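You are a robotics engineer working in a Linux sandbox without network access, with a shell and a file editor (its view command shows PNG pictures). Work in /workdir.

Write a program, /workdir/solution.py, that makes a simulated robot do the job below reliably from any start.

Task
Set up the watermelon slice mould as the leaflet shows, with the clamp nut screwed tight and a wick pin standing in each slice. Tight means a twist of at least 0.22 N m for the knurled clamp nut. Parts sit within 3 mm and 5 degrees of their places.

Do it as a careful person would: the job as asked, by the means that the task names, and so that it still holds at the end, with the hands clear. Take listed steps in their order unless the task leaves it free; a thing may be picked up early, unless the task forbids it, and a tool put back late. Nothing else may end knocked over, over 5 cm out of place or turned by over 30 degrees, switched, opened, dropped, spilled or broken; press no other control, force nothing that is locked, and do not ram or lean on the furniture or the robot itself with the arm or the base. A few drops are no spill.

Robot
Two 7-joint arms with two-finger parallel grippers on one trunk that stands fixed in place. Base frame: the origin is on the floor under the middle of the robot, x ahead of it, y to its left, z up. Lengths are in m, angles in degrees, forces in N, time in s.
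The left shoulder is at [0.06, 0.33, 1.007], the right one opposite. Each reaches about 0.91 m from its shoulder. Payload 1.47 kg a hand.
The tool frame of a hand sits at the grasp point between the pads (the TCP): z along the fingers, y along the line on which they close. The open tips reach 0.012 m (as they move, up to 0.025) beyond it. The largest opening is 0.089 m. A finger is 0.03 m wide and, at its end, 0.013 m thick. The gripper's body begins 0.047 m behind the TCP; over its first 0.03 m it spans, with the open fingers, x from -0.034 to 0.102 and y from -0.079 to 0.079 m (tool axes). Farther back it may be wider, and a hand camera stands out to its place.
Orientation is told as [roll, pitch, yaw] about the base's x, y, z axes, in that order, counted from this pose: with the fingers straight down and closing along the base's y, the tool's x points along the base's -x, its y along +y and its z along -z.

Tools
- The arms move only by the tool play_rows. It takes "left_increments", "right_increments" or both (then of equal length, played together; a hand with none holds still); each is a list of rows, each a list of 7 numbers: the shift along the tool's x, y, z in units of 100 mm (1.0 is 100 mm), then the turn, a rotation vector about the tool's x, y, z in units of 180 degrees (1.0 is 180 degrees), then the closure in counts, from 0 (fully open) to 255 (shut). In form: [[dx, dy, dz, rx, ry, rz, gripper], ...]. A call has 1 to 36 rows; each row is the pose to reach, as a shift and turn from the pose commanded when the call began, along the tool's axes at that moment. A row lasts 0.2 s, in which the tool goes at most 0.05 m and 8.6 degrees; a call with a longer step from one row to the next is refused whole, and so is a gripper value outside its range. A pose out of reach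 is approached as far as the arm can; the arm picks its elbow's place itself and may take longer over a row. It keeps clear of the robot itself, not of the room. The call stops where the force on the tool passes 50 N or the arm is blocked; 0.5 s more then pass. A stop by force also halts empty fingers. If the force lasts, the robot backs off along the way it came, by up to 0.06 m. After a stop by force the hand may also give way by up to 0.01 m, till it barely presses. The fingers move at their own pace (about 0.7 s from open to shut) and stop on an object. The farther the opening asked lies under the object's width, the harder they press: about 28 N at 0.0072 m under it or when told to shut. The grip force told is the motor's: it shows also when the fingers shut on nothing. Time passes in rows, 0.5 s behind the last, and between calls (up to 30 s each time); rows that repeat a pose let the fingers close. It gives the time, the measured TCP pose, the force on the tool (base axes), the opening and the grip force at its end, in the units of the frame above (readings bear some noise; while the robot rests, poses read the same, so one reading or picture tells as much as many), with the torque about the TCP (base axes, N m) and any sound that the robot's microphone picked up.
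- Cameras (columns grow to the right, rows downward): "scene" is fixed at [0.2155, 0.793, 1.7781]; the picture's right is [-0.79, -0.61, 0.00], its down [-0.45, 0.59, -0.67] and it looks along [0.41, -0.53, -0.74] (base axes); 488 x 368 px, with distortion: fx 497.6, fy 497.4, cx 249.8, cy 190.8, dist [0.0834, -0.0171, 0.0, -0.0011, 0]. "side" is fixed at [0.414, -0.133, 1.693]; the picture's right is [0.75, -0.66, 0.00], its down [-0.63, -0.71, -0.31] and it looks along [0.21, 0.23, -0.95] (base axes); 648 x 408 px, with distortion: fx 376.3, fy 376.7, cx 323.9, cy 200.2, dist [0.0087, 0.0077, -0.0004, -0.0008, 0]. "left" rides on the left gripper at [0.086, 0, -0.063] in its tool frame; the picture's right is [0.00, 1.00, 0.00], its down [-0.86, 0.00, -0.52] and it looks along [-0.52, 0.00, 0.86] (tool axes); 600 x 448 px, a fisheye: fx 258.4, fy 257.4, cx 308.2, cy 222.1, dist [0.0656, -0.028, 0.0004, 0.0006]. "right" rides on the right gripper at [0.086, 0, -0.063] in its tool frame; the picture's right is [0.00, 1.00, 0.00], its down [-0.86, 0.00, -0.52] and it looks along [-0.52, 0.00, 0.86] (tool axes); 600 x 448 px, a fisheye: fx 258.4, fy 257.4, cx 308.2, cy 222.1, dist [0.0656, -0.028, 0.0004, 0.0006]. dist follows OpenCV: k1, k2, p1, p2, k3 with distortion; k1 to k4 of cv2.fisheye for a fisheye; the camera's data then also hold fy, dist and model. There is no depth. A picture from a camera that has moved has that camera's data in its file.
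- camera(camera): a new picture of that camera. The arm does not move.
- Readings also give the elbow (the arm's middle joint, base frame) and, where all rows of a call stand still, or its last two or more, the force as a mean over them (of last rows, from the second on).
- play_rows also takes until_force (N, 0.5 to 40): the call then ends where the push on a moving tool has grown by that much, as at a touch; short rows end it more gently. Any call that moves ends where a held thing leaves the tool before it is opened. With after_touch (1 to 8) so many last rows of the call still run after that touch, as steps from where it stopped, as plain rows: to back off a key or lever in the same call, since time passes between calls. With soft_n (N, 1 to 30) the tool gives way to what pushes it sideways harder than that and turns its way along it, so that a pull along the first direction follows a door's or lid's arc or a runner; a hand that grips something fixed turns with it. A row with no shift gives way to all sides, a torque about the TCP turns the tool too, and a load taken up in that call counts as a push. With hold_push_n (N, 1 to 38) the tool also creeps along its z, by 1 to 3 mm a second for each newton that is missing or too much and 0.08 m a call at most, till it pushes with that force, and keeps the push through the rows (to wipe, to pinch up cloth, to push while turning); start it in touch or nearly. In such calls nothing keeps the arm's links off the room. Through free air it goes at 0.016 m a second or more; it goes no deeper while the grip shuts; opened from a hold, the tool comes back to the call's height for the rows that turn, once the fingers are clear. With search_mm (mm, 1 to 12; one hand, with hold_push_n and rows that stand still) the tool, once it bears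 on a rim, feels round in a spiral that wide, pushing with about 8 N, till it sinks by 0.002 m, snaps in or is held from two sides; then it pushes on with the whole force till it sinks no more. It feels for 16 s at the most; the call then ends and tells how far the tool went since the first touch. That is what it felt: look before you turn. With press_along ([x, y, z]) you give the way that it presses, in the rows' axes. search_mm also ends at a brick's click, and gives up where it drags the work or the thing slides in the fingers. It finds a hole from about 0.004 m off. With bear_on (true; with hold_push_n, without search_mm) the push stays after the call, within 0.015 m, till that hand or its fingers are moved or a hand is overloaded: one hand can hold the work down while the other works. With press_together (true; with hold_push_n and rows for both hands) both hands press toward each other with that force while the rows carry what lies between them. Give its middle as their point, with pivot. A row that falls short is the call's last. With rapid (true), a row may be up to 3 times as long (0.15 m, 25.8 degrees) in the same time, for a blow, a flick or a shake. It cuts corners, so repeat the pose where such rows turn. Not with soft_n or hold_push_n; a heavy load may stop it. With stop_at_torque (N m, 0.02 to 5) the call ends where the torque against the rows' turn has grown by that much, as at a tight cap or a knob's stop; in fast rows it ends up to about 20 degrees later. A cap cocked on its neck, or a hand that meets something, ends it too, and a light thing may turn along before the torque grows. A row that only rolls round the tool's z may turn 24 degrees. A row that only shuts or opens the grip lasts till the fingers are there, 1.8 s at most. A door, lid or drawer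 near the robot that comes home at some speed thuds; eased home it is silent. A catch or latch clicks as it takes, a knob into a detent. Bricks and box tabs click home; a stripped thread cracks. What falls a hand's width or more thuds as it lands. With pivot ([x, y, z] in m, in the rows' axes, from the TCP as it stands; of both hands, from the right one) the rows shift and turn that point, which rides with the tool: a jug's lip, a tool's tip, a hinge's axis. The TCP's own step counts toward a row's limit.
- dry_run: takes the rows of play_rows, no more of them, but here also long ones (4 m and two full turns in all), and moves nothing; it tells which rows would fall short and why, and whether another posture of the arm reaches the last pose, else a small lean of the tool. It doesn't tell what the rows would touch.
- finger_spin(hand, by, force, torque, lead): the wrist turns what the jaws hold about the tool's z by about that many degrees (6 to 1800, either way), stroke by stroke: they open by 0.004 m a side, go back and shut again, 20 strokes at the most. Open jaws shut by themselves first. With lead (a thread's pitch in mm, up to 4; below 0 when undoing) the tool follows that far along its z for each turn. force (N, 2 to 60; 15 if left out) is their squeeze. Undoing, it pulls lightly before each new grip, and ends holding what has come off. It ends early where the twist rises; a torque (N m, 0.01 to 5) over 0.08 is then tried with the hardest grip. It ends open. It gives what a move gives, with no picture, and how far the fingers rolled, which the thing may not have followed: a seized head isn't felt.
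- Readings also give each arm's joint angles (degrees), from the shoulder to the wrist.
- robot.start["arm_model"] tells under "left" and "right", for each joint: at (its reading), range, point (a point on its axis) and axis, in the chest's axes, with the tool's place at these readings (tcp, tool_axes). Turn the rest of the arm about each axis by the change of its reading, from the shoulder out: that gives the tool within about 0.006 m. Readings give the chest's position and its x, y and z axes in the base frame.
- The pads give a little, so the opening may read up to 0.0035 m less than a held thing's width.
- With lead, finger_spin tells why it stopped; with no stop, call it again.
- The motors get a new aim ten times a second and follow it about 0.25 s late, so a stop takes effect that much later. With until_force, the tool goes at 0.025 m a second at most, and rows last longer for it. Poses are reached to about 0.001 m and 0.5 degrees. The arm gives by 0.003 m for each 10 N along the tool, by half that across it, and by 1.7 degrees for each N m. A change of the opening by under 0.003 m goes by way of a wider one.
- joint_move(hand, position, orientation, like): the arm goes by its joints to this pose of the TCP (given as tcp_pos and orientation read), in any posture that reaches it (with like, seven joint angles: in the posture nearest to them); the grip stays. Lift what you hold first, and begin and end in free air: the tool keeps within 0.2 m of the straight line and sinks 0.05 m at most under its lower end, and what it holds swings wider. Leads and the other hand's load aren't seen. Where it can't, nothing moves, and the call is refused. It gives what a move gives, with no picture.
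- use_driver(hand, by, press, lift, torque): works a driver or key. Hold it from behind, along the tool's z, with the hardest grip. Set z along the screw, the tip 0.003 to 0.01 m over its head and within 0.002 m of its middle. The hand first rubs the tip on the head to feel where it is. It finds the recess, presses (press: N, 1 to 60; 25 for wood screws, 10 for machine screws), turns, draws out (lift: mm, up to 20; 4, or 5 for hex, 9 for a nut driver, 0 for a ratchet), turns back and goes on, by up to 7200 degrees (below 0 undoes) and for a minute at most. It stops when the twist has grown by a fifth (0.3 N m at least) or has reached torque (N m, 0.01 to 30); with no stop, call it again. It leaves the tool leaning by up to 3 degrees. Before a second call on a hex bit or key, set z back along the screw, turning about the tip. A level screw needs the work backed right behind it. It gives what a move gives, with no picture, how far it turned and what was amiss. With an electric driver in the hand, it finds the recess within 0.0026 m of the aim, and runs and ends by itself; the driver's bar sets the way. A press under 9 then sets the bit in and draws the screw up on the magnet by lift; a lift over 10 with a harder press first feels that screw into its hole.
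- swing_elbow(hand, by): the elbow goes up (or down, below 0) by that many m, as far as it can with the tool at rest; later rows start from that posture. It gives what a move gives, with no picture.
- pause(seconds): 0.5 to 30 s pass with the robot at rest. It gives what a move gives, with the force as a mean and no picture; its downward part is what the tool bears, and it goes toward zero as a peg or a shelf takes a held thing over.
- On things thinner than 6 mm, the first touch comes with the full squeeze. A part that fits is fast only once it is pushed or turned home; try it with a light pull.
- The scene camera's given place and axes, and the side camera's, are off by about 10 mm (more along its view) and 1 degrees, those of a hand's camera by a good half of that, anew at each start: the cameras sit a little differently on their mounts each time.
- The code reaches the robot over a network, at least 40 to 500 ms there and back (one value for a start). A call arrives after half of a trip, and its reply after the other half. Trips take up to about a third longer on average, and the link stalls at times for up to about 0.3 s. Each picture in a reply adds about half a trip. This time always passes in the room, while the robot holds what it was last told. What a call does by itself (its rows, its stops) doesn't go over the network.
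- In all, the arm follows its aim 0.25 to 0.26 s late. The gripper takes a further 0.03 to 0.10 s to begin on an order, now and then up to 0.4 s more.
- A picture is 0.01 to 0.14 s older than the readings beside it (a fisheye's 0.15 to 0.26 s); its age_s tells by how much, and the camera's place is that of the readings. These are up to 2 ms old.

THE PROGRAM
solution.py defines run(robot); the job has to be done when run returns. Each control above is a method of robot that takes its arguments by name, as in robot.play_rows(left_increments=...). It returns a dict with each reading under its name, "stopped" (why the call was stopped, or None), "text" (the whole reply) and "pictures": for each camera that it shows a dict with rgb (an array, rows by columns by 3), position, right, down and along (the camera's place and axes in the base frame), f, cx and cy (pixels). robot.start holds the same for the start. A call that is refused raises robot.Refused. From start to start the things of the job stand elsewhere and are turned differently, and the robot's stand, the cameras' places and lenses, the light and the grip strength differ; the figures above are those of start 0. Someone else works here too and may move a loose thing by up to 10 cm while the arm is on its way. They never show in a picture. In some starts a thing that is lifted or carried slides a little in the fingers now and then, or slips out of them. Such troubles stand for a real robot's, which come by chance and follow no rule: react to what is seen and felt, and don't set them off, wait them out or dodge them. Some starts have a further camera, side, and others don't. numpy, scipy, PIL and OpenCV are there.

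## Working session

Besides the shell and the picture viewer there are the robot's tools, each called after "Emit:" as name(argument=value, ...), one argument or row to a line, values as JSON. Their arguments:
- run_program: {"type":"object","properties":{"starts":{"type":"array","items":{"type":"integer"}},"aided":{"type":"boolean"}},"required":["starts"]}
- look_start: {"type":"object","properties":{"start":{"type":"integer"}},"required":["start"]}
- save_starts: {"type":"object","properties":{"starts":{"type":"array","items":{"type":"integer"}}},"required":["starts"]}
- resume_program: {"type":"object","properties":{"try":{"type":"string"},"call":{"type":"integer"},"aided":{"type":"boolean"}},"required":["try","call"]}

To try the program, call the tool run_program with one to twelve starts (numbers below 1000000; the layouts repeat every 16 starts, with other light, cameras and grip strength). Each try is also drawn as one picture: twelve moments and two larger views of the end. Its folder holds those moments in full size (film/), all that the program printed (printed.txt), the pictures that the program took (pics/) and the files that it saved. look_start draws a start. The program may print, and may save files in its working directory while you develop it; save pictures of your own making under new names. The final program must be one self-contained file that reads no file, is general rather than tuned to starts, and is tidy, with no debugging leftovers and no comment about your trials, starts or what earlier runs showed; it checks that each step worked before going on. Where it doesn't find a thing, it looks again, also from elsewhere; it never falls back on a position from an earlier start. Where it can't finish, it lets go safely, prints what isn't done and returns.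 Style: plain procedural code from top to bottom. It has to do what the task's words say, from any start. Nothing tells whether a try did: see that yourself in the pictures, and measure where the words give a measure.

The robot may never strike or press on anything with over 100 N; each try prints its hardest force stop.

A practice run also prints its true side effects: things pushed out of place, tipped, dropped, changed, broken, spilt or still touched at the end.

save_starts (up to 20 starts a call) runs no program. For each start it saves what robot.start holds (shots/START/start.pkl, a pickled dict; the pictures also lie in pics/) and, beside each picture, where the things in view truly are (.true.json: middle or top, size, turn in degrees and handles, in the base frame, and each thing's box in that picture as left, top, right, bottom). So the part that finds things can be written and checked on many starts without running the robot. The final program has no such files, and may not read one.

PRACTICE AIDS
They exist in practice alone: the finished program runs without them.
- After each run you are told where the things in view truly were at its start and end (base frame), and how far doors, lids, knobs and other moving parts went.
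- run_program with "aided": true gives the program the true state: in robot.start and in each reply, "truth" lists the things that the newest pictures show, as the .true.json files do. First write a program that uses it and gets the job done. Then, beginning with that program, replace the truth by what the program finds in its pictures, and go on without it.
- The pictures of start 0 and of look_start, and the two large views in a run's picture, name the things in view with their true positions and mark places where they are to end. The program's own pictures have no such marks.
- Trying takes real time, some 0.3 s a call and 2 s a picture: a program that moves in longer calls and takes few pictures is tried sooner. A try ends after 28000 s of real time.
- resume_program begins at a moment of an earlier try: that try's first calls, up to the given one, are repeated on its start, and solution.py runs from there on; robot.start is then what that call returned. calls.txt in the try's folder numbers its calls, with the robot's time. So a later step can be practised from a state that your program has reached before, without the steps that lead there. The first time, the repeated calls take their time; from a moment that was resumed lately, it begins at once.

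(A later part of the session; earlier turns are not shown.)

```bash
cd /workdir; cat src/4_planner.py
```

```text
# ---------------------------------------------------------------- choosing a grasp

def hold_at(point, axes, width, play, insets, shifts=(0,), tilts=range(-35, 36, 5), press=0):
    """A way to hold a part, in mm.

    The point lies between the pads. They close along the first of the axes and come from the second, at one
    of the tilts. The play is how much wider than the part they open, when they come and when they go. The
    point may lie by one of the insets from the end of the fingers and by one of the shifts from their middle.
    On a thin part, the fingers press on by so much, to reach whatever it lies on.
    """
    closing, side = (np.eye(3)["xyz".index(axis)] for axis in axes)
    frame = pose_at(np.array(point) / 1000)
    frame[:3, :3] = np.c_[np.cross(closing, side), closing, side]
    return dict(frame=frame, width=width / 1000, coming=(width + play[0]) / 1000, going=(width + play[1]) / 1000,
                insets=insets, shifts=shifts, tilts=tilts, press=press / 1000)


ALL_ROUND, FROM_BELOW, CORNERS = range(-180, 180, 10), range(120, 241, 10), (0, 15, -15)
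# The first hold of each kind is the one that puts it in its seat.
HOLDS = {
    "core": [hold_at((0, 0, 23), "yz", 34, (20, 10), (10, 6), (0, 6, -6), range(-110, 111, 5)),
             hold_at((0, 0, 9), "yz", 34, (16, 10), (8, 4), (0, 6, -6), FROM_BELOW),
             hold_at((0, 0, 16), "zy", 32, (14, 8), (4, -6))],
    "divider": [hold_at((0, 0, 36), "yz", 2, (16, 7), (10, 7), (0, 6, -6), range(-60, 61, 5)),
                hold_at((0, 0, 16), "xy", 60, (9, 8), (0,), CORNERS, press=4),
                hold_at((0, 0, 24), "zy", 48, (9, 8), (0,), CORNERS, press=4),
                hold_at((28, 0, 16), "zy", 32, (9, 8), (0,), tilts=(-10, 0, 10), press=3),
                *[hold_at((x, 0, z), "yz", 2, (9, 7), (4,), (0, 10, -10), ALL_ROUND)
                  for x, z in ((25, 27), (25, 5), (0, 5), (7, 43))]],
    "nut": [hold_at((0, 0, 30), "yz", 32, (18, 10), (8, 5), (0, 6, -6), range(-105, 106, 5)),
            hold_at((0, 0, 2), "yz", 38, (14, 10), (8,), (0,), FROM_BELOW),
            hold_at((0, 0, 19), "zy", 38, (14, 8), (4, -6))],
    "pin": [hold_at((0, 0, 55), "yz", 12, (16, 3.5), (6, 3.6), (0, 4, -4, 8, -8, 11, -11), range(-60, 61, 5)),
            hold_at((0, 0, 24), "xy", 3, (9, 8), (1,), (0, 8, -8, 14, -14), range(-40, 41, 5), press=3),
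            hold_at((0, 0, 55), "yz", 12, (7, 5), (4, 2), (0, 10, -10), ALL_ROUND),
            *[hold_at((0, 0, z), "xy", 3, (7, 5), (3, 1), (0, 10, -10), range(-60, 61, 15)) for z in (6, 18)]],
}
SYMMETRY = {"core": 60, "divider": 180, "nut": 15, "pin": 15}
FREE_SPOTS = [(-0.065, 0.12), (0.13, 0.08), (0.13, -0.08), (-0.06, -0.11), (0.12, 0.2), (0.1, -0.2), (-0.065, 0.22)]
UPWARD = np.array([math.cos(rise) * level(a) + math.sin(rise) * UP
                   for a in np.arange(0, 360, 7.5) for rise in np.radians(np.arange(0, 91, 5))])


@functools.cache
def hand_pieces(width, opening):
    """Boxes round the hand and its wrist while the fingers travel between these openings."""
    inner, outer, tip = width / 2, opening / 2, tip_reach(width)
    finger = [box((-0.015, 0.015), (inner, outer + 0.013), (-0.013, tip)),
              box((-0.018, 0.018), (inner, outer + 0.02), (-0.025, -0.013)),
              box((-0.02, 0.02), (inner, outer + 0.038), (-0.047, -0.025))]
    return np.array(finger + [piece * [1, -1, 1] for piece in finger] + [
        box((-0.036, 0.06), (-0.079, 0.079), (-0.077, -0.047)),
        box((0.06, 0.115), (-0.03, 0.03), (-0.1, -0.047)),
        box((-0.07, 0.05), (-0.05, 0.05), (-0.25, -0.09))])


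def obstacle(pieces, directions):
    """The directions, and how far each piece reaches along each of them."""
    return directions, np.array([(piece @ directions).max(0) for piece in pieces], np.float32)


def obstacles_of(part):
    return obstacle(surroundings(part), FRAME["pan"][:3, :3] @ UPWARD.T)


def clearance(obstacles, pieces):
    directions, extents = obstacles
    return min((np.float32(piece @ directions).min(0) - extents).max(1).min() for piece in pieces)


def strain(hand, tools, height):
    """How awkward it is for the arm to take each of these poses, and to lift from it to that height."""
    lifted = tools.copy()
    lifted[:, 2, 3] = FRAME["pan"][2, 3] + height
    span, twist, bend, spin = np.abs(arm_posture(hand, np.stack([tools, lifted])))
    pitch = np.degrees(np.arcsin(np.clip(tools[:, 2, 0], -1, 1)))
    roll = np.degrees(np.arctan2(tools[:, 2, 1], -tools[:, 2, 2]))
    able = ((span > 0.28) & (span < [[0.642], [0.655]]) & (twist < 95) & (bend > 15) & (spin < 150)).all(0)
    able &= (np.abs(roll) < 50) & (pitch > -50) & (pitch < 70)
    cost = spin[0] / 30 + 200 * np.maximum(0, span.max(0) - 0.615) + (np.abs(pitch - 10) + np.abs(roll)) / 10
    return np.where(able, cost, np.inf)


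def grasps_of(holds, flips=(0,)):
    """Each hold with each pose of the tool on the part, and its drawback."""
    grasps = []
    for rank, hold in enumerate(holds):
        for inset, shift, tilt, flip in itertools.product(hold["insets"], hold["shifts"], hold["tilts"], flips):
            tool = hold["frame"] @ tool_at((0, 0, 0), [0, tilt, 0]) @ pose_at(angles=[0, 0, flip])
            off_pad = pose_at([shift / 1000, 0, inset / 1000 - tip_reach(hold["width"])])
            grasps.append((hold, tool @ off_pad, 3 * rank + 2 * (hold["insets"][0] - inset) + 0.04 * shift ** 2))
    return grasps


def carrying_height(kind):
    return HOLDS[kind][0]["frame"][2, 3] + 0.112


def alike(poses, step):
    """The poses, and those that differ from them by steps round the part's axis."""
    return [pose @ pose_at(angles=[0, 0, angle]) for pose in poses for angle in range(0, 360, step)]


def plan_move(part, grasps, starts, ends, hands=tuple(SIDE)):
    """The cheapest grasp that takes a part at one of the starts and leaves it at one of the ends, or None.

    If starts or ends is None, that half of the move is left open.
    """
    def best(poses, opening, limit):
        if poses is None:
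            return 0, None
        costs = strain(hand, np.reshape(poses, (-1, 4, 4)) @ grasp, carrying_height(part["kind"]))
        found = np.inf, None
        for i in np.argsort(costs):
            if costs[i] >= min(limit, found[0]):
                break
            gap = clearance(obstacles, apply(poses[i] @ grasp, hand_pieces(hold["width"], opening)))
            if gap > 0.0002:
                found = min(found, (costs[i] + 2000 * max(0, 0.008 - gap), poses[i]), key=lambda option: option[0])
        return found

    obstacles, plan, lowest = obstacles_of(part), None, 1000
    for (hold, grasp, cost), hand in itertools.product(grasps, hands):
        cost += 3 * sum(who == hand and length(grasp - how) < 0.4 for who, how in part["failed"])
        first, start = best(starts, hold["coming"], lowest - cost) if cost < lowest else (np.inf, None)
        second, end = best(ends, hold["going"], lowest - cost - first) if cost + first < lowest else (np.inf, None)
        if cost + first + second < lowest:
            lowest = cost + first + second
            plan = dict(hand=hand, hold=hold, grasp=grasp, start=start, end=end)
    return plan


def plan_touch(pin, top):
    """A hand, and the pose in which its shut fingers rest on the top of a pin, as upright as may be."""
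    obstacles, options = obstacles_of(pin), []
    for hand, spin, shift in itertools.product(SIDE, range(-90, 91, 15), (0, 0.005)):
        toward = bearing(hand, top)
        tool = tool_at(top + tip_reach(0) * UP - shift * level(toward), [0, 0, toward + 180 + spin])
        tool = within_reach(hand, tool, top, 0.635)
        tilt = 180 - lean(tool)
        tool = shifted(tool, 0.006 * math.tan(math.radians(tilt)) * UP)
        gap = clearance(obstacles, apply(tool, hand_pieces(0, 0)))
        options.append((tilt + abs(spin) / 30 + 100 * shift + 3000 * max(0, 0.005 - gap), hand, tool))
    return min(options, key=lambda option: option[0])[1:]


def resting_places(part, poses):
    """The part, turned as in these poses, on each other spot of the mat that is free."""
    kind, obstacles, places = part["kind"], obstacles_of(part), []
    for (x, y), pose in itertools.product(FREE_SPOTS, poses):
        spot = apply(FRAME["board"], (x, y, 0))
        corners = np.vstack([*pieces_of(kind, pose), pose[:3, 3]])
        pose = shifted(pose, spot - [*(corners.min(0) + corners.max(0))[:2] / 2, corners[:, 2].min()])
        free = clearance(obstacles, pieces_of(kind, shifted(pose, 0.012 * UP))) > 0.0115
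        if free and length(spot - middle_of(kind, pose_of(part))) > 0.045:
            places.append(pose)
    return places


def meeting_place(tools):
    """A pose of a part in which both hands, with these poses on it, can hold it over the board; or None."""
    left, right = (-tools[hand][:3, 2] for hand in SIDE)
    between = np.eye(4)
    between[:3, :3] = [axis / (length(axis) + 1e-9) for axis in (np.cross(left, right), left - right, left + right)]
    between[:3, 3] = -between[:3, :3] @ (0.03 * UP)
    poses = np.array([pose_at(apply(FRAME["board"], (x, y, 0.17)), [0, -out, yaw]) @ between for x in (0, -0.04)
                      for y in (-0.2, -0.1, 0, 0.1) for out in (0, 15, 30) for yaw in (-25, 0, 25)])
    costs = sum(strain(hand, poses @ tools[hand], 0.19) for hand in SIDE)
    return poses[costs.argmin()] if costs.min() < 30 and abs(left @ right) < 0.7 else None


def plan_hand_over(part, grasps, starts, seats):
    """One hand lifts a part and holds it out, so that the other can take it by its top."""
    for giver in sorted(SIDE, key=lambda hand: length(starts[0][:3, 3] - shoulder(hand))):
        taking = plan_move(part, grasps_of(HOLDS[part["kind"]][:1]), None, seats, [OTHER[giver]])
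        if taking is None:
            continue
        tools = [turn @ taking["grasp"] for turn in alike([np.eye(4)], 180)]
        taker = obstacle([apply(tool, piece) for tool in tools
                          for piece in hand_pieces(taking["hold"]["width"], taking["hold"]["coming"])],
                         np.r_[UPWARD, -UPWARD][::3].T)
        options = [(hold, grasp, cost) for hold, grasp, cost in grasps
                   if clearance(taker, apply(grasp, hand_pieces(hold["width"], hold["going"]))) > 0.003]
        while giving := plan_move(part, options, starts, None, [giver]):
            for turn, tool in zip(alike([np.eye(4)], 180), tools):
                meeting = meeting_place({giver: giving["grasp"], OTHER[giver]: tool})
                if meeting is not None:
                    return dict(giving, then=dict(taking, grasp=tool, start=meeting, end=taking["end"] @ turn, seat=True))
            options = [option for option in options if length(option[1] - giving["grasp"]) > 0.4]
    return None


def choose_plan(part):
    """Straight to its seat; else by way of the other hand or of the mat; else just out of where it lies."""
    kind, pose = part["kind"], pose_of(part)
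    starts, seats = (alike([place], SYMMETRY[kind]) for place in (pose, FRAME["pan"] @ part["seat"]))
    usual, every = grasps_of(HOLDS[kind][:1]), grasps_of(HOLDS[kind], (0, 180))
    plan = plan_move(part, usual, starts, seats) if kind != "core" or lean(pose) < 1 else None
    if plan:
        return dict(plan, seat=True)
    if kind in STORES:
        plan = plan_hand_over(part, every, starts, seats)
    else:
        plan = plan_move(part, usual, starts, alike(resting_places(part, [np.eye(4)]), 30))
    lying = [pose_at(angles=[0, 90, yaw]) @ pose_at(angles=[0, 0, 90]) for yaw in (135, 180, 225)]
    return (plan or plan_move(part, every, starts, alike(resting_places(part, lying), max(30, SYMMETRY[kind])))
            or plan_move(part, every, starts, None))
```

```bash
cd /workdir; cat src/5_job.py; cat dev/x4.py; cat dev/dbg.py
```

```text
# ---------------------------------------------------------------- finding things

SEARCH_VIEWS = [(-8, -115), (0, 0), (-8, 115)]


def nearer_hand(place):
    return min(SIDE, key=lambda hand: length(place - shoulder(hand)))


def survey():
    """Find the pan and calibrate the cameras on it. Returns the pictures taken."""
    rows = {}
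    for hand in SIDE:
        AIM[hand], OPENING[hand] = FRAME[hand], WIDEST
        inward = np.clip(AIM[hand][1, 3], -0.3, 0.36) - AIM[hand][1, 3]
        rows[hand + "_increments"] = [row_to(hand, shifted(AIM[hand], [0, y, 0])) for y in np.linspace(0, inward, 9)]
    call("play_rows", **rows)
    for x, z in ((0.58, 0.98), (0.52, 1.03), (0.62, 1.02)):
        for hand in ("right", "left"):
            swing(hand, tool_at([x, 0.02 + 0.19 * SIDE[hand], z], [0, 32, 180 - 15 * SIDE[hand]]))
        call("pause", seconds=0.5)
        shots = [look(hand) for hand in SIDE]
        rough = search_rim(shots, np.array([0.7, 0.03, 0.79]), 0.25, np.arange(-0.08, 0.081, 0.008), 0.003)[1]
        dbg("rough", rough)  #dev
        FRAME["pan"] = pose_at(rough - RIM_HEIGHT * UP)
        views = [view(hand, rough, *how) for hand in ("right", "left") for how in CALIBRATION_VIEWS]
        if calibrate(views, rough):
            FRAME["board"] = FRAME["pan"]
            FRAME["board"] = fit(views, BOARD, FRAME["pan"], STANDING)
            dbg("calibrated", FRAME["pan"][:3, 3], FRAME["board"][:3, 3], heading(FRAME["board"][:, 0]))  #dev
            return shots + views
    raise Setback("the pan was not found")


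def look_round(place, distance):
    return [view(nearer_hand(place), place, tilt, spin, distance) for tilt, spin in SEARCH_VIEWS]


def settle(part, shots, pose):
    """Note a pose that was found. A part that stands on its end, or lies on its face, is set quite level."""
    kind = part["kind"]
    floor = ground(height_map(part), np.vstack([pose[:3, 3], *pieces_of(kind, pose)])).max()
    if kind == "core" and lean(pose) > 160:
        pose = pose @ pose_at(0.032 * UP, [180, 0, 0])
    if kind in ("core", "nut") and lean(pose) < 20 and abs(pose[2, 3] - floor) < 0.006:
        pose = fit(shots, part, pose_at([*pose[:2, 3], floor]), STANDING)
    if kind == "divider" and abs(pose[2, 1]) > 0.996 and abs(middle_of(kind, pose)[2] - floor) < 0.0035:
        pose = pose_at([*pose[:2, 3], floor + 0.001], [0, 90, heading(pose[:, 2])]) @ pose_at(angles=[0, 0, 90])
        pose = fit(shots, part, pose, STANDING, about=pose_at(middle_of(kind, pose)))
    note_pose(part, "room", pose)
    dbgpart("found", part)  #dev


def find(part, shots=None):
    """Search for a part: in the pictures given, round the place where it was last, then all over the board."""
    spots = [middle_of(part["kind"], part["pose"])] + [apply(FRAME["board"], (0.03, y, 0)) for y in (0, 0.25, -0.25)]
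    for spot in spots:
        wide = shots or look_round(np.r_[spot[:2], FRAME["board"][2, 3]], 0.28)
        for place in sightings(wide, part):
            close = shots or look_round(place, 0.17)
            pose, quality = (search_pin if part["kind"] == "pin" else search_pose)(close, part, place)
            dbg("search", part["kind"], place, quality)  #dev
            if quality > 0.5:
                return settle(part, close, pose)
        shots = None
    raise Setback(f"the {part['kind']} was not found")


def mislay(part):
    note_pose(part, "room", pose_of(part))
    part["on"] = None


def lose(part, reason):
    mislay(part)
    raise Setback(f"the {part['kind']} {reason}")


def borne_out(shots, part, pose):
    counts, shares = matches(shots, part, pose).T
    dbg("  match", counts, shares)  #dev
    return counts.sum() > 8 and counts @ shares > 0.5 * counts.sum()


def update(part, shot, pose):
    """The pose of a part that is about to be taken, as a new picture shows it."""
    if part["on"] == "room":
        pose = fit([shot], part, pose, STANDING, about=pose_at(middle_of(part["kind"], pose)))
        if part["kind"] == "core" and lean(pose) < 5:
            pose = fit_core_face([shot], pose)
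        seen = pose
    else:
        seen = fit([shot], part, pose, SLOTTED)
    if not borne_out([shot], part, seen):
        lose(part, "is not where it was")
    note_pose(part, part["on"], pose)
    dbgpart("update", part, seen)  #dev
    return pose


# ---------------------------------------------------------------- moving a part

ENTRY = {"core": 0.028, "divider": 0.032, "nut": 0.0035, "pin": 0.01}   # how far over its seat a part meets the opening
NUDGES = [(0, 0), (1, 0), (0, 1), (-1, 0), (0, -1), (1, 1), (-1, 1), (-1, -1), (1, -1), (2, 0), (0, 2), (-2, 0), (0, -2)]


def backed_off(tool, distance):
    """The pose drawn back upward, in the plane of the pads."""
    way = UP - tool[2, 1] * tool[:3, 1]
    return shifted(tool, distance * way / length(way))


def holds_something(hand):
    return OPENING[hand] == 0 and NOW[hand + "_grip_width"] > 0.001


def close_on(part, plan, pose):
    """Feel down to the grasp and shut the fingers. Tells whether they hold the part."""
    hand, hold, tool = plan["hand"], plan["hold"], pose @ plan["grasp"]
    if not move(hand, backed_off(tool, 0.008), until_force=8):
        move(hand, backed_off(tool, -hold["press"]), step=0.003, rest=1, until_force=6)
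    dbghand("at", hand)  #dev
    if (FRAME[hand] - tool)[2, 3] > 0.004:
        return False
    move(hand, opening=0)
    dbghand("shut", hand)  #dev
    if not (holds_something(hand) and -0.004 < NOW[hand + "_grip_width"] - hold["width"] < 0.002):
        return False
    note_pose(part, hand, pose)
    part["pose"][1, 3] = inverse(plan["grasp"])[1, 3]
    return True


def take(part, plan):
    """Close the fingers on a part and lift it. Tells whether the plan still held."""
    hand, grasp, pose = plan["hand"], plan["grasp"], plan["start"]
    travel(hand, backed_off(pose @ grasp, 0.06), plan["hold"]["coming"])
    for closer in (True, False) if part["on"] == "room" else (False,):
        pose = update(part, look(hand), pose)
        change = inverse(plan["start"]) @ pose
        if length(change[:3, 3]) > 0.003 or abs(heading(change[:, 0])) > 8:
            return False
        if closer and move(hand, backed_off(pose @ grasp, 0.03), rest=2, until_force=8):
            lose(part, "is in the way of the fingers")
    if not close_on(part, plan, pose):
        lose(part, "is not between the fingers")
    move(hand, shifted(AIM[hand], 0.021 * UP), step=0.007)
    dbgpart("lifted", part)  #dev
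    return True


def hand_over(part, giving, taking):
    giver, taker = giving["hand"], taking["hand"]
    go(giver, taking["start"] @ inverse(part["pose"]), height=carrying_height(part["kind"]))
    dbgpart("offered", part)  #dev
    go(taker, backed_off(pose_of(part) @ taking["grasp"], 0.05), taking["hold"]["coming"])
    if not close_on(part, taking, pose_of(part)):
        move(taker, backed_off(AIM[taker], 0.05), opening=taking["hold"]["coming"], step=0.01)
        raise Setback(f"the {part['kind']} was not handed over")
    move(giver, opening=giving["hold"]["going"])
    move(giver, AIM[giver] @ pose_at(-0.06 * UP), step=0.02)
    park(giver)
    dbgpart("handed", part)  #dev


def lower(hand, goal, entry):
    """Go down till the part meets something, slowest at the opening. Returns the height left over the goal."""
    heights = [AIM[hand][2, 3] - goal[2, 3]]
    while heights[-1] > -0.004:
        heights.append(heights[-1] - (0.002 if -0.003 < heights[-1] - entry < 0.006 else 0.004))
    move(hand, *[shifted(goal, height * UP) for height in heights[1:]], rest=2, until_force=6)
    dbghand("down %.1f" % (1000 * (FRAME[hand] - goal)[2, 3]), hand)  #dev
    return (FRAME[hand] - goal)[2, 3]


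def feel_in(hand, goal, entry):
    """Feel for the opening and lower the part into it. One that has slid in the fingers comes to rest early."""
    ahead = level(heading(goal[:, 1]) + 90)
    height = entry + 0.014
    for x, y in NUDGES:
        aim = shifted(goal, 0.0015 * (x * ahead + y * np.cross(UP, ahead)))
        clear = shifted(AIM[hand], (goal[2, 3] + max(height, entry) + 0.005 - AIM[hand][2, 3]) * UP)
        move(hand, clear, shifted(aim, (clear - goal)[2, 3] * UP))
        height = lower(hand, aim, entry)
        if height < entry - min(0.005, 0.45 * entry):
            break
        dbg("!! blocked")  #dev
    else:
        return False
    before = entry
    while 0.0015 < height < before - 0.001:
        aim = shifted(aim, (FRAME[hand] - aim)[:3, 3] * [1, 1, 0])
        before, height = height, lower(hand, aim, entry)
    return True


def let_go(plan):
    move(plan["hand"], opening=plan["hold"]["going"])
    move(plan["hand"], backed_off(AIM[plan["hand"]], 0.055), step=0.025, rest=2)


def put_in(part, plan):
    """Carry a part to its seat, feel it in and let go."""
    hand, kind = plan["hand"], part["kind"]
    seat = inverse(FRAME["pan"]) @ plan["end"]
    go(hand, shifted(plan["end"] @ inverse(part["pose"]), (ENTRY[kind] + 0.022) * UP), height=carrying_height(kind))
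    track_pan(look(hand))
    dbgpan()  #dev
    dbgpart("hover", part)  #dev
    if not feel_in(hand, FRAME["pan"] @ seat @ inverse(part["pose"]), ENTRY[kind]):
        raise Setback(f"the {kind} does not go in")
    dbgpart("in", part)  #dev
    part.update(on="pan", pose=seat)
    let_go(plan)


def put_down(part, plan):
    """Set a part down on the mat: as planned, or else turned as it is."""
    hand, end = plan["hand"], plan["end"]
    if end is None:
        poses = [turned(pose_of(part), yaw * UP, np.zeros(3)) for yaw in range(0, 360, 30)]
        grasp = (plan["hold"], inverse(part["pose"]), 0)
        end = (plan_move(part, [grasp], None, resting_places(part, poses), [hand]) or plan)["end"]
    if end is None:
        raise Setback(f"there is no room for the {part['kind']}")
    goal = end @ inverse(part["pose"])
    go(hand, shifted(goal, 0.025 * UP), height=carrying_height(part["kind"]))
    lower(hand, goal, 0)
    mislay(part)
    let_go(plan)


def in_seat(part, shots):
    """Whether the pictures show a part in its seat."""
    seat = FRAME["pan"] @ part["pose"]
    if part["kind"] == "pin":
        return any(pose is not None and lean(pose) < 10 for pose in (fit_pin(shot, seat) for shot in shots))
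    pose = fit(shots, part, seat, SEATED)
    dbgpart("seated", part, pose)  #dev
    dbg("  off", (pose - seat)[:3, 3] * 1000, lean(pose))  #dev
    return borne_out(shots, part, pose) and length((pose - seat)[:3, 3]) < 0.003 and lean(pose) < 5


def check_seat(part, hand):
    """Make sure of a part that has been put in: from where the hand is, and in doubt from all round."""
    shot = look(hand)
    track_pan(shot)
    if not (in_seat(part, [shot]) or in_seat(part, look_round(middle_of(part["kind"], pose_of(part)), 0.17))):
        lose(part, "is not in its seat")


def withdraw(part, plan):
    """After a setback: set down what is still held, and bring the hand up."""
    hand = plan["hand"]
    part["failed"].append((hand, plan["grasp"]))
    if part["on"] == hand and holds_something(hand):
        try:
            move(hand, raised(AIM[hand], carrying_height(part["kind"])), step=0.01)
            return put_down(part, dict(plan, end=None))
        except Setback as setback:
            print("Not set down:", setback)
    if part["on"] == hand:
        mislay(part)
    move(hand, opening=plan["hold"]["coming"])
    move(hand, raised(AIM[hand], 0.13))


def install(part):
    """Bring a part to its seat, however often it has to be found and taken again."""
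    for _ in range(12):
        if part["on"] is None:
            find(part)
        plan = choose_plan(part)
        dbgplan(part, plan)  #dev
        if plan is None:
            break
        try:
            if not take(part, plan):
                continue
            if "then" in plan:
                hand_over(part, plan, plan["then"])
                plan = plan["then"]
            if "seat" not in plan:
                put_down(part, plan)
                continue
            put_in(part, plan)
            return check_seat(part, plan["hand"])
        except Setback as setback:
            print("Trying again:", setback)
            dbgtrouble(part)  #dev
            withdraw(part, plan["then"] if part["on"] == OTHER[plan["hand"]] else plan)
    raise Setback(f"a {part['kind']} could not be put in its place")


# ---------------------------------------------------------------- the clamp nut

PITCH = 0.00125
STROKE = 210
TWIST = 0.33


def roll(hand, by, sink=0.0, **stops):
    """Turn the tool about its own axis. Returns how far it turned."""
    start, shares = AIM[hand], np.linspace(0, 1, math.ceil(abs(by) / 22) + 1)[1:]
    closure = row_to(hand, start)[6]
    rows = [[0, 0, float(10 * sink * share), 0, 0, float(by / 180 * share), closure] for share in shares]
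    reply = call("play_rows", **{hand + "_increments": rows}, **stops)
    AIM[hand] = start @ pose_at(sink * UP, [0, 0, by])
    if reply["stopped"]:
        lose_aim()
        if "asked" not in reply["stopped"]:
            raise Setback(reply["stopped"])
        return min(by - 1, angles_of(hand, start)[2] - angles_of(hand, AIM[hand])[2])
    return by


def tighten(nut):
    """Run the nut down stroke by stroke, then twist it tight while bearing on the pan."""
    knob = apply(pose_of(nut), 0.049 * UP)
    hand = nearer_hand(knob)
    grip = tool_at(knob, [0, 0, bearing(hand, knob) + 180 + STROKE / 2])
    above, near, grip = (within_reach(hand, shifted(grip, z * UP), knob, 0.646) for z in (0.04, 0.012, 0))
    travel(hand, above, 0.044)
    move(hand, near, step=0.02)
    move(hand, grip, step=0.004, rest=1)
    for _ in range(14):
        move(hand, opening=0)
        by = roll(hand, STROKE, PITCH * STROKE / 360, stop_at_torque=0.12)
        dbghand("stroke %d" % by, hand)  #dev
        move(hand, opening=0.042)
        roll(hand, -max(by, 1))
        if by < STROKE:
            break
    idle = NOW[hand + "_moment"][2]
    move(hand, opening=0)
    move(hand, shifted(AIM[hand], -0.005 * UP), rest=3)
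    twist = 0
    for _ in range(20):
        roll(hand, 1.5)
        twist = abs(NOW[hand + "_moment"][2] - idle)
        dbghand("twist %.2f" % twist, hand)  #dev
        if twist > TWIST:
            break
    move(hand, shifted(AIM[hand], 0.005 * UP), opening=0.044)
    move(hand, above, rest=2)
    nut["pose"] = pose_at(RIM_HEIGHT * UP)
    check_seat(nut, hand)
    dbgpan()  #dev
    if twist < TWIST:
        raise Setback("the nut does not get tight")


# ---------------------------------------------------------------- the wick pins

def pin_offsets(pins):
    """How far the top of each pin stands off the axis of its hole; None for a pin that is not seen."""
    middle = apply(FRAME["pan"], 0.065 * UP)
    offsets = [None] * len(pins)
    for spin in (0, 50, -50):
        shot = view(nearer_hand(middle), middle, 0, spin, 0.15)
        track_pan(shot)
        for i, pin in enumerate(pins):
            pose = fit_pin(shot, pose_of(pin)) if offsets[i] is None else None
            if pose is not None:
                offsets[i] = (apply(pose, 0.06 * UP) - apply(pose_of(pin), 0.06 * UP)) * [1, 1, 0]
        if all(offset is not None for offset in offsets):
            break
    return offsets


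def right_pin(pin, offset):
    """Rest the finger tips on the head of a pin and draw it upright, till its shaft bears on the far side of the hole."""
    hand, touch = plan_touch(pin, apply(pose_of(pin), 0.06 * UP) + offset)
    stroke = -offset * (1 + 0.0021 / length(offset))
    park(OTHER[hand])
    go(hand, shifted(touch, 0.006 * UP), 0, height=0.115, rest=1)
    way = [(0, 4), (0, 2), (0, 1), (0, -1.8), (0, -1.8), (0.33, -1.8), (0.67, -1.8), *[(1, -1.8)] * 3,
           (1, -0.9), (1, 0.5), (1, 3), (1, 8)]
    move(hand, *[shifted(touch, share * stroke + height / 1000 * UP) for share, height in way])


def stand_pins_up(pins):
    """The pins are loose in their holes. Right the one that leans most, till all stand within about four degrees."""
    for attempt in range(60):
        offsets = pin_offsets(pins)
        dbgpins(offsets)  #dev
        missing = [pin for pin, offset in zip(pins, offsets) if offset is None]
        for pin in missing:
            mislay(pin)
            install(pin)
        if not missing:
            pin, offset = max(zip(pins, offsets), key=lambda pair: length(pair[1]))
            if length(offset) < min(0.0039, 0.0034 + 0.00002 * attempt):
                return
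            right_pin(pin, offset)
    raise Setback("not all pins stand upright")


# ---------------------------------------------------------------- the job

def run(robot):
    robot = dbgwrap(robot)  #dev
    ROBOT["link"], FRAME["room"] = robot, np.eye(4)
    read(robot.start)
    PARTS[:] = [dict(kind=kind, seat=seat, failed=[], on="board" if kind in STORES else None,
                     pose=STORES[kind][i] if kind in STORES else np.eye(4))
                for kind in SEATS for i, seat in enumerate(SEATS[kind])]
    try:
        shots = survey()
        for part in PARTS:
            if part["on"] is None:
                find(part, shots)
        for part in PARTS:
            install(part)
            if part["kind"] == "nut":
                tighten(part)
        stand_pins_up([part for part in PARTS if part["kind"] == "pin"])
    except Setback as setback:
        print("Not done:", setback)
    for hand in SIDE:
        park(hand)
    dbgend()  #dev

# ---- deliberate drops
put_in0=put_in; CHANCE=dict(core=0.7,nut=0.7,divider=0.5,pin=0.5); TRIED=set()
def put_in(part,plan):
    rng=DEV["rng"]; hand,kind=plan["hand"],part["kind"]
    if id(part) not in TRIED:
        TRIED.add(id(part))
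        if rng.random()<CHANCE[kind]:
            end=shifted(plan["end"]@inverse(part["pose"]),(ENTRY[kind]+0.022)*UP); h=carrying_height(kind); poses=[AIM[hand]]
            for w in (drawn_in(hand,raised(AIM[hand],h)),drawn_in(hand,raised(end,h)),end): poses+=steps_between(hand,poses[-1],w,0.04)
            n=int(rng.integers(1,len(poses))); rows=[row_to(hand,p) for p in poses[1:n+1]]; OPENING[hand]=plan["hold"]["coming"]+0.006
            rest=(poses[n+1:]+poses[-1:]*2)[:2]; rest=[raised(p,poses[n][2,3]-FRAME["pan"][2,3]) for p in rest]
            call("play_rows",**{hand+"_increments":rows+[row_to(hand,p) for p in rest]}); lose_aim(); call("pause",seconds=1.0)
            print("DROP",kind,n,len(poses)); raise Setback("dropped")
    put_in0(part,plan)
def run0(robot):
    robot = dbgwrap(robot)
    ROBOT["link"], FRAME["room"] = robot, np.eye(4)
    read(robot.start); DEV["rng"]=np.random.default_rng(int(abs(NOW["left_elbow"][0]*1e4+NOW["right_elbow"][1]*1e5)))
    PARTS[:] = [dict(kind=kind, seat=seat, failed=[], on="board" if kind in STORES else None,
                     pose=STORES[kind][i] if kind in STORES else np.eye(4))
                for kind in SEATS for i, seat in enumerate(SEATS[kind])]
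    shots = survey()
    for part in PARTS:
        if part["on"] is None: find(part, shots)
    for part in PARTS:
        try: install(part); print("RESULT ok",part["kind"],len(part["failed"]))
        except Setback as e:
            print("RESULT FAIL",part["kind"],e); dbgtrouble(part)
            if part["kind"]=="core" or any(holds_something(h) for h in SIDE): break
    for h in SIDE: park(h)


# ================================================================ dev only
import pickle, time, traceback
np.set_printoptions(precision=4, suppress=True, linewidth=200)
LOG = []; DEV = {"truth": []}
say = print
def print(*a):
    with open("dbg.txt", "a") as f: say(*a, file=f)
def restore(robot, blob):
    import base64
    ROBOT["link"] = Proxy(robot)
    for into, what in zip((MOUNT, BALANCE, GLARE, FRAME, PARTS, AIM, OPENING, ADRIFT), pickle.loads(base64.b64decode(blob))):
        into.extend(what) if isinstance(into, list) else into.update(what)
    if "left_tcp_pos" in robot.start: read(robot.start)
    else: call("pause", seconds=0.5)
class Proxy:
    def __init__(s, r): s.r = r; s.Refused = r.Refused; s.start = r.start; LOG.append(("start", dict(r.start)))
    def __getattr__(s, name):
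        def f(**kw):
            state = pickle.dumps((MOUNT, BALANCE, GLARE, FRAME, PARTS, AIM, OPENING, ADRIFT))
            r = getattr(s.r, name)(**kw)
            if "truth" in r: DEV["truth"] = r["truth"]
            d = dict(r, state=state, args=kw)
            if name == "camera":
                print("  [pic %d %s]" % (sum(t.startswith("snap") for t, _ in LOG), kw["camera"]))
            LOG.append((("snap " if name == "camera" else "") + name, d))
            t = [l for l in r["text"].split("\n") if not l.startswith(("left_", "right_", "time", "chest", "left joints", "right joints", "stops so far"))]
            if t and name != "camera" and not (len(t) == 1 and "as was asked" in t[0]): print("  ## call", len(LOG) - 1, " | ".join(t)[:300])
            return r
        return f
def dbgwrap(robot): return Proxy(robot)
def dbg(*a): print(*a)
def dbghand(tag, h):
    print("  ", tag, "c%d t%.0f" % (len(LOG) - 1, NOW["time"]), "err", ((FRAME[h] - AIM[h])[:3, 3] * 1000).round(1), "F", NOW[h + "_contact_force"], "Mz", NOW[h + "_moment"][2], "w", NOW[h + "_grip_width"])
HEIGHTS = {"core": 0.032, "divider": 0.048, "nut": 0.038, "pin": 0.06}
def true_of(kind, c):
    T = [t for t in DEV["truth"] if kind in t["name"].split()]
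    return min(T, key=lambda t: length(np.array(t["centre"]) - c)) if T else None
def dbgpart(tag, part, pose=None):
    pose = pose_of(part) if pose is None else pose; c = apply(pose, HEIGHTS[part["kind"]] / 2 * UP); t = true_of(part["kind"], c)
    s = SYMMETRY[part["kind"]]
    if t: print("  ", tag, part["kind"], "true-est", ((np.array(t["centre"]) - c) * 1000).round(1), "dyaw %.1f" % ((t["yaw"] - heading(pose[:, 0]) + s / 2) % s - s / 2), "tilt", t["tilt"], "est %.1f" % lean(pose))
    else: print("  ", tag, part["kind"], c, "lean %.1f" % lean(pose))
def dbgpan():
    T = [t for t in DEV["truth"] if "pan" in t["name"].split()]
    print("   pan", FRAME["pan"][:3, 3], "%.2f" % heading(FRAME["pan"][:, 0]), [(t["centre"], t["yaw"]) for t in T])
def dbgplan(part, p):
    head = "PLAN %s %d c%d t%.0f" % (part["kind"], [q is part for q in PARTS].index(True), len(LOG) - 1, NOW.get("time", 0))
    if p is None: print(head, "NONE", pose_of(part)[:3].round(3).tolist())
    while p:
        h = p["hand"]; g = apply(inverse(p["grasp"]), p["hold"]["frame"][:3, 3])
        print(head, h, "seat" if "seat" in p else "over" if "then" in p else "mat", "hold", (p["hold"]["frame"][:3, 3] * 1000).round(), *[angles_of(h, p[k] @ p["grasp"]).round() if p[k] is not None else "-" for k in ("start", "end")], (g[[0, 2]] * 1000).round(), p["start"][:3, 3].round(3), "lean %.0f" % lean(p["start"]), "" if "seat" in p or p["end"] is None else (p["end"][:3, 3].round(3), round(lean(p["end"]))))
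        p = p.get("then"); head = "   then"
def dbgtrouble(part):
    ROBOT["link"].camera(camera="scene")
    print("!! TROUBLE c%d t%.0f" % (len(LOG) - 1, NOW["time"]), [((apply(inverse(FRAME["board"]), np.array(t["centre"])) * 1000).round().astype(int).tolist(), t["yaw"], t["tilt"]) for t in DEV["truth"] if part["kind"] in t["name"].split() and (t["tilt"] > 9 or part["kind"] in ("core", "nut"))])
def dbgpins(offs):
    row = ['.'] * 6
    for x in DEV["truth"]:
        if 'pin' in x['name'].split():
            d = apply(inverse(FRAME["pan"]), np.array(x['centre']))
            if np.hypot(*d[:2]) < 0.06: row[int(np.argmin([length(d[:2] - p[:2, 3]) for p in SEATS["pin"]]))] = str(x['tilt'])
    print("OFFS t%.0f" % NOW["time"], *["%.1f" % (1000 * length(o)) if o is not None else "none" for o in offs], "|", *row)
def dbgend(): print("END t%.0f" % NOW["time"])
run0 = run
def run(robot):
    try:
        if "RESUME" in globals(): restore(robot, RESUME); resumed()
        else: run0(robot)
    except Exception: print("!! CRASH", traceback.format_exc())
    finally: pickle.dump(LOG, open("log.pkl", "wb"))
```

Emit:
run_program(
  starts=[400,404,405,407,410,412],
  aided=true,
)

```text
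start 400: the program ran to its end; ended at 1176 s after 850 calls; force stops 0; side effects: mould divider4 on the floor; picture: runs/025_start400/film.png
truly, at the start (base frame, m): grooved mould core middle [0.609, 0.356, 0.755], turned 53.0 degrees; mould divider middle [0.705, 0.385, 0.763], turned 0.0 degrees; mould divider middle [0.705, 0.349, 0.763], turned 0.0 degrees; mould divider middle [0.705, 0.313, 0.763], turned 0.0 degrees; mould divider middle [0.705, 0.277, 0.763], turned 0.0 degrees; mould divider middle [0.705, 0.241, 0.763], turned 0.0 degrees; mould divider middle [0.705, 0.205, 0.763], turned 0.0 degrees; wick pin middle [0.634, -0.081, 0.769], turned 0.0 degrees; wick pin middle [0.636, -0.136, 0.769], turned 0.0 degrees; wick pin middle [0.635, -0.189, 0.769], turned 0.0 degrees; wick pin middle [0.695, -0.079, 0.769], turned 0.0 degrees; wick pin middle [0.695, -0.134, 0.769], turned 0.0 degrees; wick pin middle [0.694, -0.19, 0.769], turned 0.0 degrees; knurled clamp nut middle [0.842, -0.103, 0.758], turned 138.0 degrees; slice mould pan middle [0.685, 0.08, 0.768], turned -90.0 degrees
truly, at the end (base frame, m): grooved mould core middle [0.684, 0.08, 0.77], turned 31.0 degrees; mould divider middle [0.705, 0.385, 0.763], turned 0.0 degrees; mould divider middle [0.705, 0.349, 0.763], turned 0.0 degrees; mould divider middle [0.652, -0.024, 0.74], turned -1.0 degrees; mould divider middle [0.895, 0.194, 0.739], turned 36.0 degrees; mould divider middle [0.539, -0.512, 0.001], turned -53.0 degrees; mould divider middle [0.685, 0.038, 0.778], turned -89.0 degrees; wick pin middle [0.634, -0.081, 0.769], turned 0.0 degrees; wick pin middle [0.635, -0.134, 0.769], turned 0.0 degrees; wick pin middle [0.636, -0.189, 0.769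], turned 0.0 degrees; wick pin middle [0.694, -0.079, 0.769], turned 0.0 degrees; wick pin middle [0.695, -0.134, 0.769], turned 0.0 degrees; wick pin middle [0.694, -0.19, 0.769], turned 0.0 degrees; knurled clamp nut middle [0.842, -0.103, 0.758], turned 138.0 degrees; slice mould pan middle [0.684, 0.08, 0.768], turned -90.0 degrees; mould board middle [0.735, 0.08, 0.743], turned -90.0 degrees

start 404: the program ran to its end; ended at 157 s after 64 calls; force stops 0; side effects: none; picture: runs/025_start404/film.png
truly, at the start (base frame, m): grooved mould core middle [0.722, 0.264, 0.755], turned -125.0 degrees; mould divider middle [0.655, 0.385, 0.763], turned 0.0 degrees; mould divider middle [0.655, 0.349, 0.763], turned 0.0 degrees; mould divider middle [0.655, 0.313, 0.763], turned 0.0 degrees; mould divider middle [0.655, 0.277, 0.763], turned 0.0 degrees; mould divider middle [0.655, 0.241, 0.763], turned 0.0 degrees; mould divider middle [0.655, 0.205, 0.763], turned 0.0 degrees; wick pin middle [0.584, -0.081, 0.769], turned 0.0 degrees; wick pin middle [0.586, -0.136, 0.769], turned 0.0 degrees; wick pin middle [0.585, -0.189, 0.769], turned 0.0 degrees; wick pin middle [0.645, -0.079, 0.769], turned 0.0 degrees; wick pin middle [0.645, -0.134, 0.769], turned 0.0 degrees; wick pin middle [0.644, -0.19, 0.769], turned 0.0 degrees; knurled clamp nut middle [0.836, 0.206, 0.758], turned -82.0 degrees; slice mould pan middle [0.635, 0.08, 0.768], turned -90.0 degrees; mould board middle [0.685, 0.08, 0.743], turned -90.0 degrees
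truly, at the end (base frame, m): grooved mould core middle [0.676, 0.166, 0.755], turned -138.0 degrees; mould divider middle [0.655, 0.385, 0.763], turned 0.0 degrees; mould divider middle [0.655, 0.349, 0.763], turned 0.0 degrees; mould divider middle [0.655, 0.313, 0.763], turned 0.0 degrees; mould divider middle [0.655, 0.277, 0.763], turned 0.0 degrees; mould divider middle [0.655, 0.241, 0.763], turned 0.0 degrees; mould divider middle [0.655, 0.205, 0.763], turned 0.0 degrees; wick pin middle [0.584, -0.081, 0.769], turned 0.0 degrees; wick pin middle [0.586, -0.136, 0.769], turned 0.0 degrees; wick pin middle [0.585, -0.189, 0.769], turned 0.0 degrees; wick pin middle [0.645, -0.079, 0.769], turned 0.0 degrees; wick pin middle [0.645, -0.134, 0.769], turned 0.0 degrees; wick pin middle [0.644, -0.19, 0.769], turned 0.0 degrees; knurled clamp nut middle [0.836, 0.206, 0.758], turned -82.0 degrees

start 405: the program ran to its end; ended at 1854 s after 783 calls; force stops 0; side effects: mould divider2 is still touched; picture: runs/025_start405/film.png
truly, at the start (base frame, m): grooved mould core middle [0.798, 0.27, 0.755], turned 30.0 degrees; mould divider middle [0.655, 0.335, 0.763], turned 0.0 degrees; mould divider middle [0.655, 0.299, 0.763], turned 0.0 degrees; mould divider middle [0.655, 0.263, 0.763], turned 0.0 degrees; mould divider middle [0.655, 0.227, 0.763], turned 0.0 degrees; mould divider middle [0.655, 0.191, 0.763], turned 0.0 degrees; mould divider middle [0.655, 0.155, 0.763], turned 0.0 degrees; wick pin middle [0.584, -0.131, 0.769], turned 0.0 degrees; wick pin middle [0.586, -0.186, 0.769], turned 0.0 degrees; wick pin middle [0.585, -0.239, 0.769], turned 0.0 degrees; wick pin middle [0.645, -0.129, 0.769], turned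 0.0 degrees; wick pin middle [0.645, -0.184, 0.769], turned 0.0 degrees; wick pin middle [0.644, -0.24, 0.769], turned 0.0 degrees; knurled clamp nut middle [0.561, 0.151, 0.758], turned 170.0 degrees; slice mould pan middle [0.635, 0.03, 0.768], turned -90.0 degrees; door middle [-0.05, -0.622, 0.999], turned to 0.0 degrees (shut 0.0, open 100.0)
truly, at the end (base frame, m): grooved mould core middle [0.635, 0.03, 0.77], turned 99.0 degrees; mould divider middle [0.599, 0.053, 0.772], turned -13.0 degrees; mould divider middle [0.599, 0.008, 0.778], turned 28.0 degrees; mould divider middle [0.48, -0.33, 0.954], turned 180.0 degrees; mould divider middle [0.603, 0.057, 0.755], turned -119.0 degrees; mould divider middle [0.673, 0.01, 0.778], turned -33.0 degrees; mould divider middle [0.673, 0.105, 0.762], turned -24.0 degrees; wick pin middle [0.584, -0.131, 0.769], turned 0.0 degrees; wick pin middle [0.586, -0.186, 0.769], turned 0.0 degrees; wick pin middle [0.586, -0.239, 0.769], turned 0.0 degrees; wick pin middle [0.644, -0.129, 0.769], turned 0.0 degrees; wick pin middle [0.645, -0.184, 0.769], turned 0.0 degrees; wick pin middle [0.644, -0.24, 0.769], turned 0.0 degrees; knurled clamp nut middle [0.561, 0.151, 0.758], turned 170.0 degrees
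truly, parts that move: door turns from 0 (shut) to 100 (open) degrees: 0 at the start, 0 to 0 on the way, 0 at the end

start 407: the program ran to its end; ended at 2867 s after 1144 calls; force stops 0; side effects: none; picture: runs/025_start407/film.png
truly, at the start (base frame, m): grooved mould core middle [0.582, 0.354, 0.755], turned -149.0 degrees; mould divider middle [0.655, 0.385, 0.763], turned 0.0 degrees; mould divider middle [0.655, 0.349, 0.763], turned 0.0 degrees; mould divider middle [0.655, 0.313, 0.763], turned 0.0 degrees; mould divider middle [0.655, 0.277, 0.763], turned 0.0 degrees; mould divider middle [0.655, 0.241, 0.763], turned 0.0 degrees; mould divider middle [0.655, 0.205, 0.763], turned 0.0 degrees; wick pin middle [0.584, -0.081, 0.769], turned 0.0 degrees; wick pin middle [0.586, -0.136, 0.769], turned 0.0 degrees; wick pin middle [0.585, -0.189, 0.769], turned 0.0 degrees; wick pin middle [0.645, -0.079, 0.769], turned 0.0 degrees; wick pin middle [0.645, -0.134, 0.769], turned 0.0 degrees; wick pin middle [0.644, -0.19, 0.769], turned 0.0 degrees; knurled clamp nut middle [0.731, -0.192, 0.758], turned -143.0 degrees; slice mould pan middle [0.635, 0.08, 0.768], turned -90.0 degrees
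truly, at the end (base frame, m): grooved mould core middle [0.636, 0.081, 0.77], turned -150.0 degrees; mould divider middle [0.599, 0.103, 0.778], turned -30.0 degrees; mould divider middle [0.598, 0.059, 0.778], turned 30.0 degrees; mould divider middle [0.636, 0.124, 0.778], turned -90.0 degrees; mould divider middle [0.673, 0.102, 0.778], turned 29.0 degrees; mould divider middle [0.672, 0.059, 0.778], turned -30.0 degrees; mould divider middle [0.635, 0.039, 0.778], turned -91.0 degrees; wick pin middle [0.615, 0.122, 0.774], turned 0.0 degrees; wick pin middle [0.59, 0.081, 0.774], turned 13.0 degrees; wick pin middle [0.634, -0.038, 0.745], turned -145.0 degrees; wick pin middle [0.686, 0.082, 0.774], turned -80.0 degrees; wick pin middle [0.693, 0.078, 0.76], turned -175.0 degrees; wick pin middle [0.675, 0.0, 0.745], turned 113.0 degrees; knurled clamp nut middle [0.654, 0.041, 0.771], turned -176.0 degrees; slice mould pan middle [0.636, 0.081, 0.768], turned -90.0 degrees

start 410: the program ran to its end; ended at 2202 s after 1132 calls; force stops 0; side effects: mould knob on the floor; picture: runs/025_start410/film.png
truly, at the start (base frame, m): grooved mould core middle [0.753, -0.024, 0.755], turned 86.0 degrees; mould divider middle [0.655, 0.235, 0.763], turned 0.0 degrees; mould divider middle [0.655, 0.199, 0.763], turned 0.0 degrees; mould divider middle [0.655, 0.163, 0.763], turned 0.0 degrees; mould divider middle [0.655, 0.127, 0.763], turned 0.0 degrees; mould divider middle [0.655, 0.091, 0.763], turned 0.0 degrees; mould divider middle [0.655, 0.055, 0.763], turned 0.0 degrees; wick pin middle [0.584, -0.231, 0.769], turned 0.0 degrees; wick pin middle [0.586, -0.286, 0.769], turned 0.0 degrees; wick pin middle [0.585, -0.339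, 0.769], turned 0.0 degrees; wick pin middle [0.645, -0.229, 0.769], turned 0.0 degrees; wick pin middle [0.645, -0.284, 0.769], turned 0.0 degrees; wick pin middle [0.644, -0.34, 0.769], turned 0.0 degrees; knurled clamp nut middle [0.54, -0.319, 0.758], turned 151.0 degrees; slice mould pan middle [0.635, -0.07, 0.768], turned -90.0 degrees; mould board middle [0.685, -0.07, 0.743], turned -90.0 degrees
truly, at the end (base frame, m): grooved mould core middle [0.635, -0.07, 0.77], turned 90.0 degrees; mould divider middle [0.598, -0.049, 0.778], turned -30.0 degrees; mould divider middle [0.598, -0.091, 0.778], turned -150.0 degrees; mould divider middle [0.639, -0.019, 0.779], turned -82.0 degrees; mould divider middle [0.673, -0.049, 0.787], turned -150.0 degrees; mould divider middle [0.664, -0.043, 0.76], turned -46.0 degrees; mould divider middle [-0.084, -0.194, 0.047], turned -33.0 degrees; wick pin middle [0.586, -0.229, 0.769], turned 0.0 degrees; wick pin middle [0.584, -0.284, 0.769], turned 0.0 degrees; wick pin middle [0.586, -0.339, 0.769], turned 0.0 degrees; wick pin middle [0.679, -0.555, 0.736], turned -156.0 degrees; wick pin middle [0.646, -0.284, 0.769], turned 0.0 degrees; wick pin middle [0.644, -0.34, 0.769], turned 0.0 degrees; knurled clamp nut middle [-0.264, -0.449, 0.019], turned 12.0 degrees; slice mould pan middle [0.635, -0.07, 0.768], turned -90.0 degrees; mould board middle [0.685, -0.07, 0.743], turned -90.0 degrees

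start 412: the program ran to its end; ended at 2275 s after 1002 calls; force stops 0; side effects: none; picture: runs/025_start412/film.png
truly, at the start (base frame, m): grooved mould core middle [0.778, -0.062, 0.755], turned -126.0 degrees; mould divider middle [0.655, 0.385, 0.763], turned 0.0 degrees; mould divider middle [0.655, 0.349, 0.763], turned 0.0 degrees; mould divider middle [0.655, 0.313, 0.763], turned 0.0 degrees; mould divider middle [0.655, 0.277, 0.763], turned 0.0 degrees; mould divider middle [0.655, 0.241, 0.763], turned 0.0 degrees; mould divider middle [0.655, 0.205, 0.763], turned 0.0 degrees; wick pin middle [0.584, -0.081, 0.769], turned 0.0 degrees; wick pin middle [0.586, -0.136, 0.769], turned 0.0 degrees; wick pin middle [0.585, -0.189, 0.769], turned 0.0 degrees; wick pin middle [0.645, -0.079, 0.769], turned 0.0 degrees; wick pin middle [0.645, -0.134, 0.769], turned 0.0 degrees; wick pin middle [0.644, -0.19, 0.769], turned 0.0 degrees; knurled clamp nut middle [0.535, -0.186, 0.758], turned 25.0 degrees; slice mould pan middle [0.635, 0.08, 0.768], turned -90.0 degrees; mould board middle [0.685, 0.08, 0.743], turned -90.0 degrees
truly, at the end (base frame, m): grooved mould core middle [0.635, 0.08, 0.77], turned -85.0 degrees; mould divider middle [0.598, 0.101, 0.778], turned -31.0 degrees; mould divider middle [0.599, 0.058, 0.778], turned 29.0 degrees; mould divider middle [0.634, 0.123, 0.778], turned -91.0 degrees; mould divider middle [0.672, 0.102, 0.778], turned 29.0 degrees; mould divider middle [0.672, 0.059, 0.778], turned -31.0 degrees; mould divider middle [0.635, 0.037, 0.778], turned -91.0 degrees; wick pin middle [0.612, 0.124, 0.774], turned -19.0 degrees; wick pin middle [0.589, 0.079, 0.774], turned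 14.0 degrees; wick pin middle [0.609, 0.037, 0.774], turned 14.0 degrees; wick pin middle [0.661, 0.124, 0.774], turned 101.0 degrees; wick pin middle [0.685, 0.082, 0.774], turned 14.0 degrees; wick pin middle [0.658, 0.04, 0.774], turned 75.0 degrees; knurled clamp nut middle [0.635, 0.08, 0.812], turned 92.0 degrees
```

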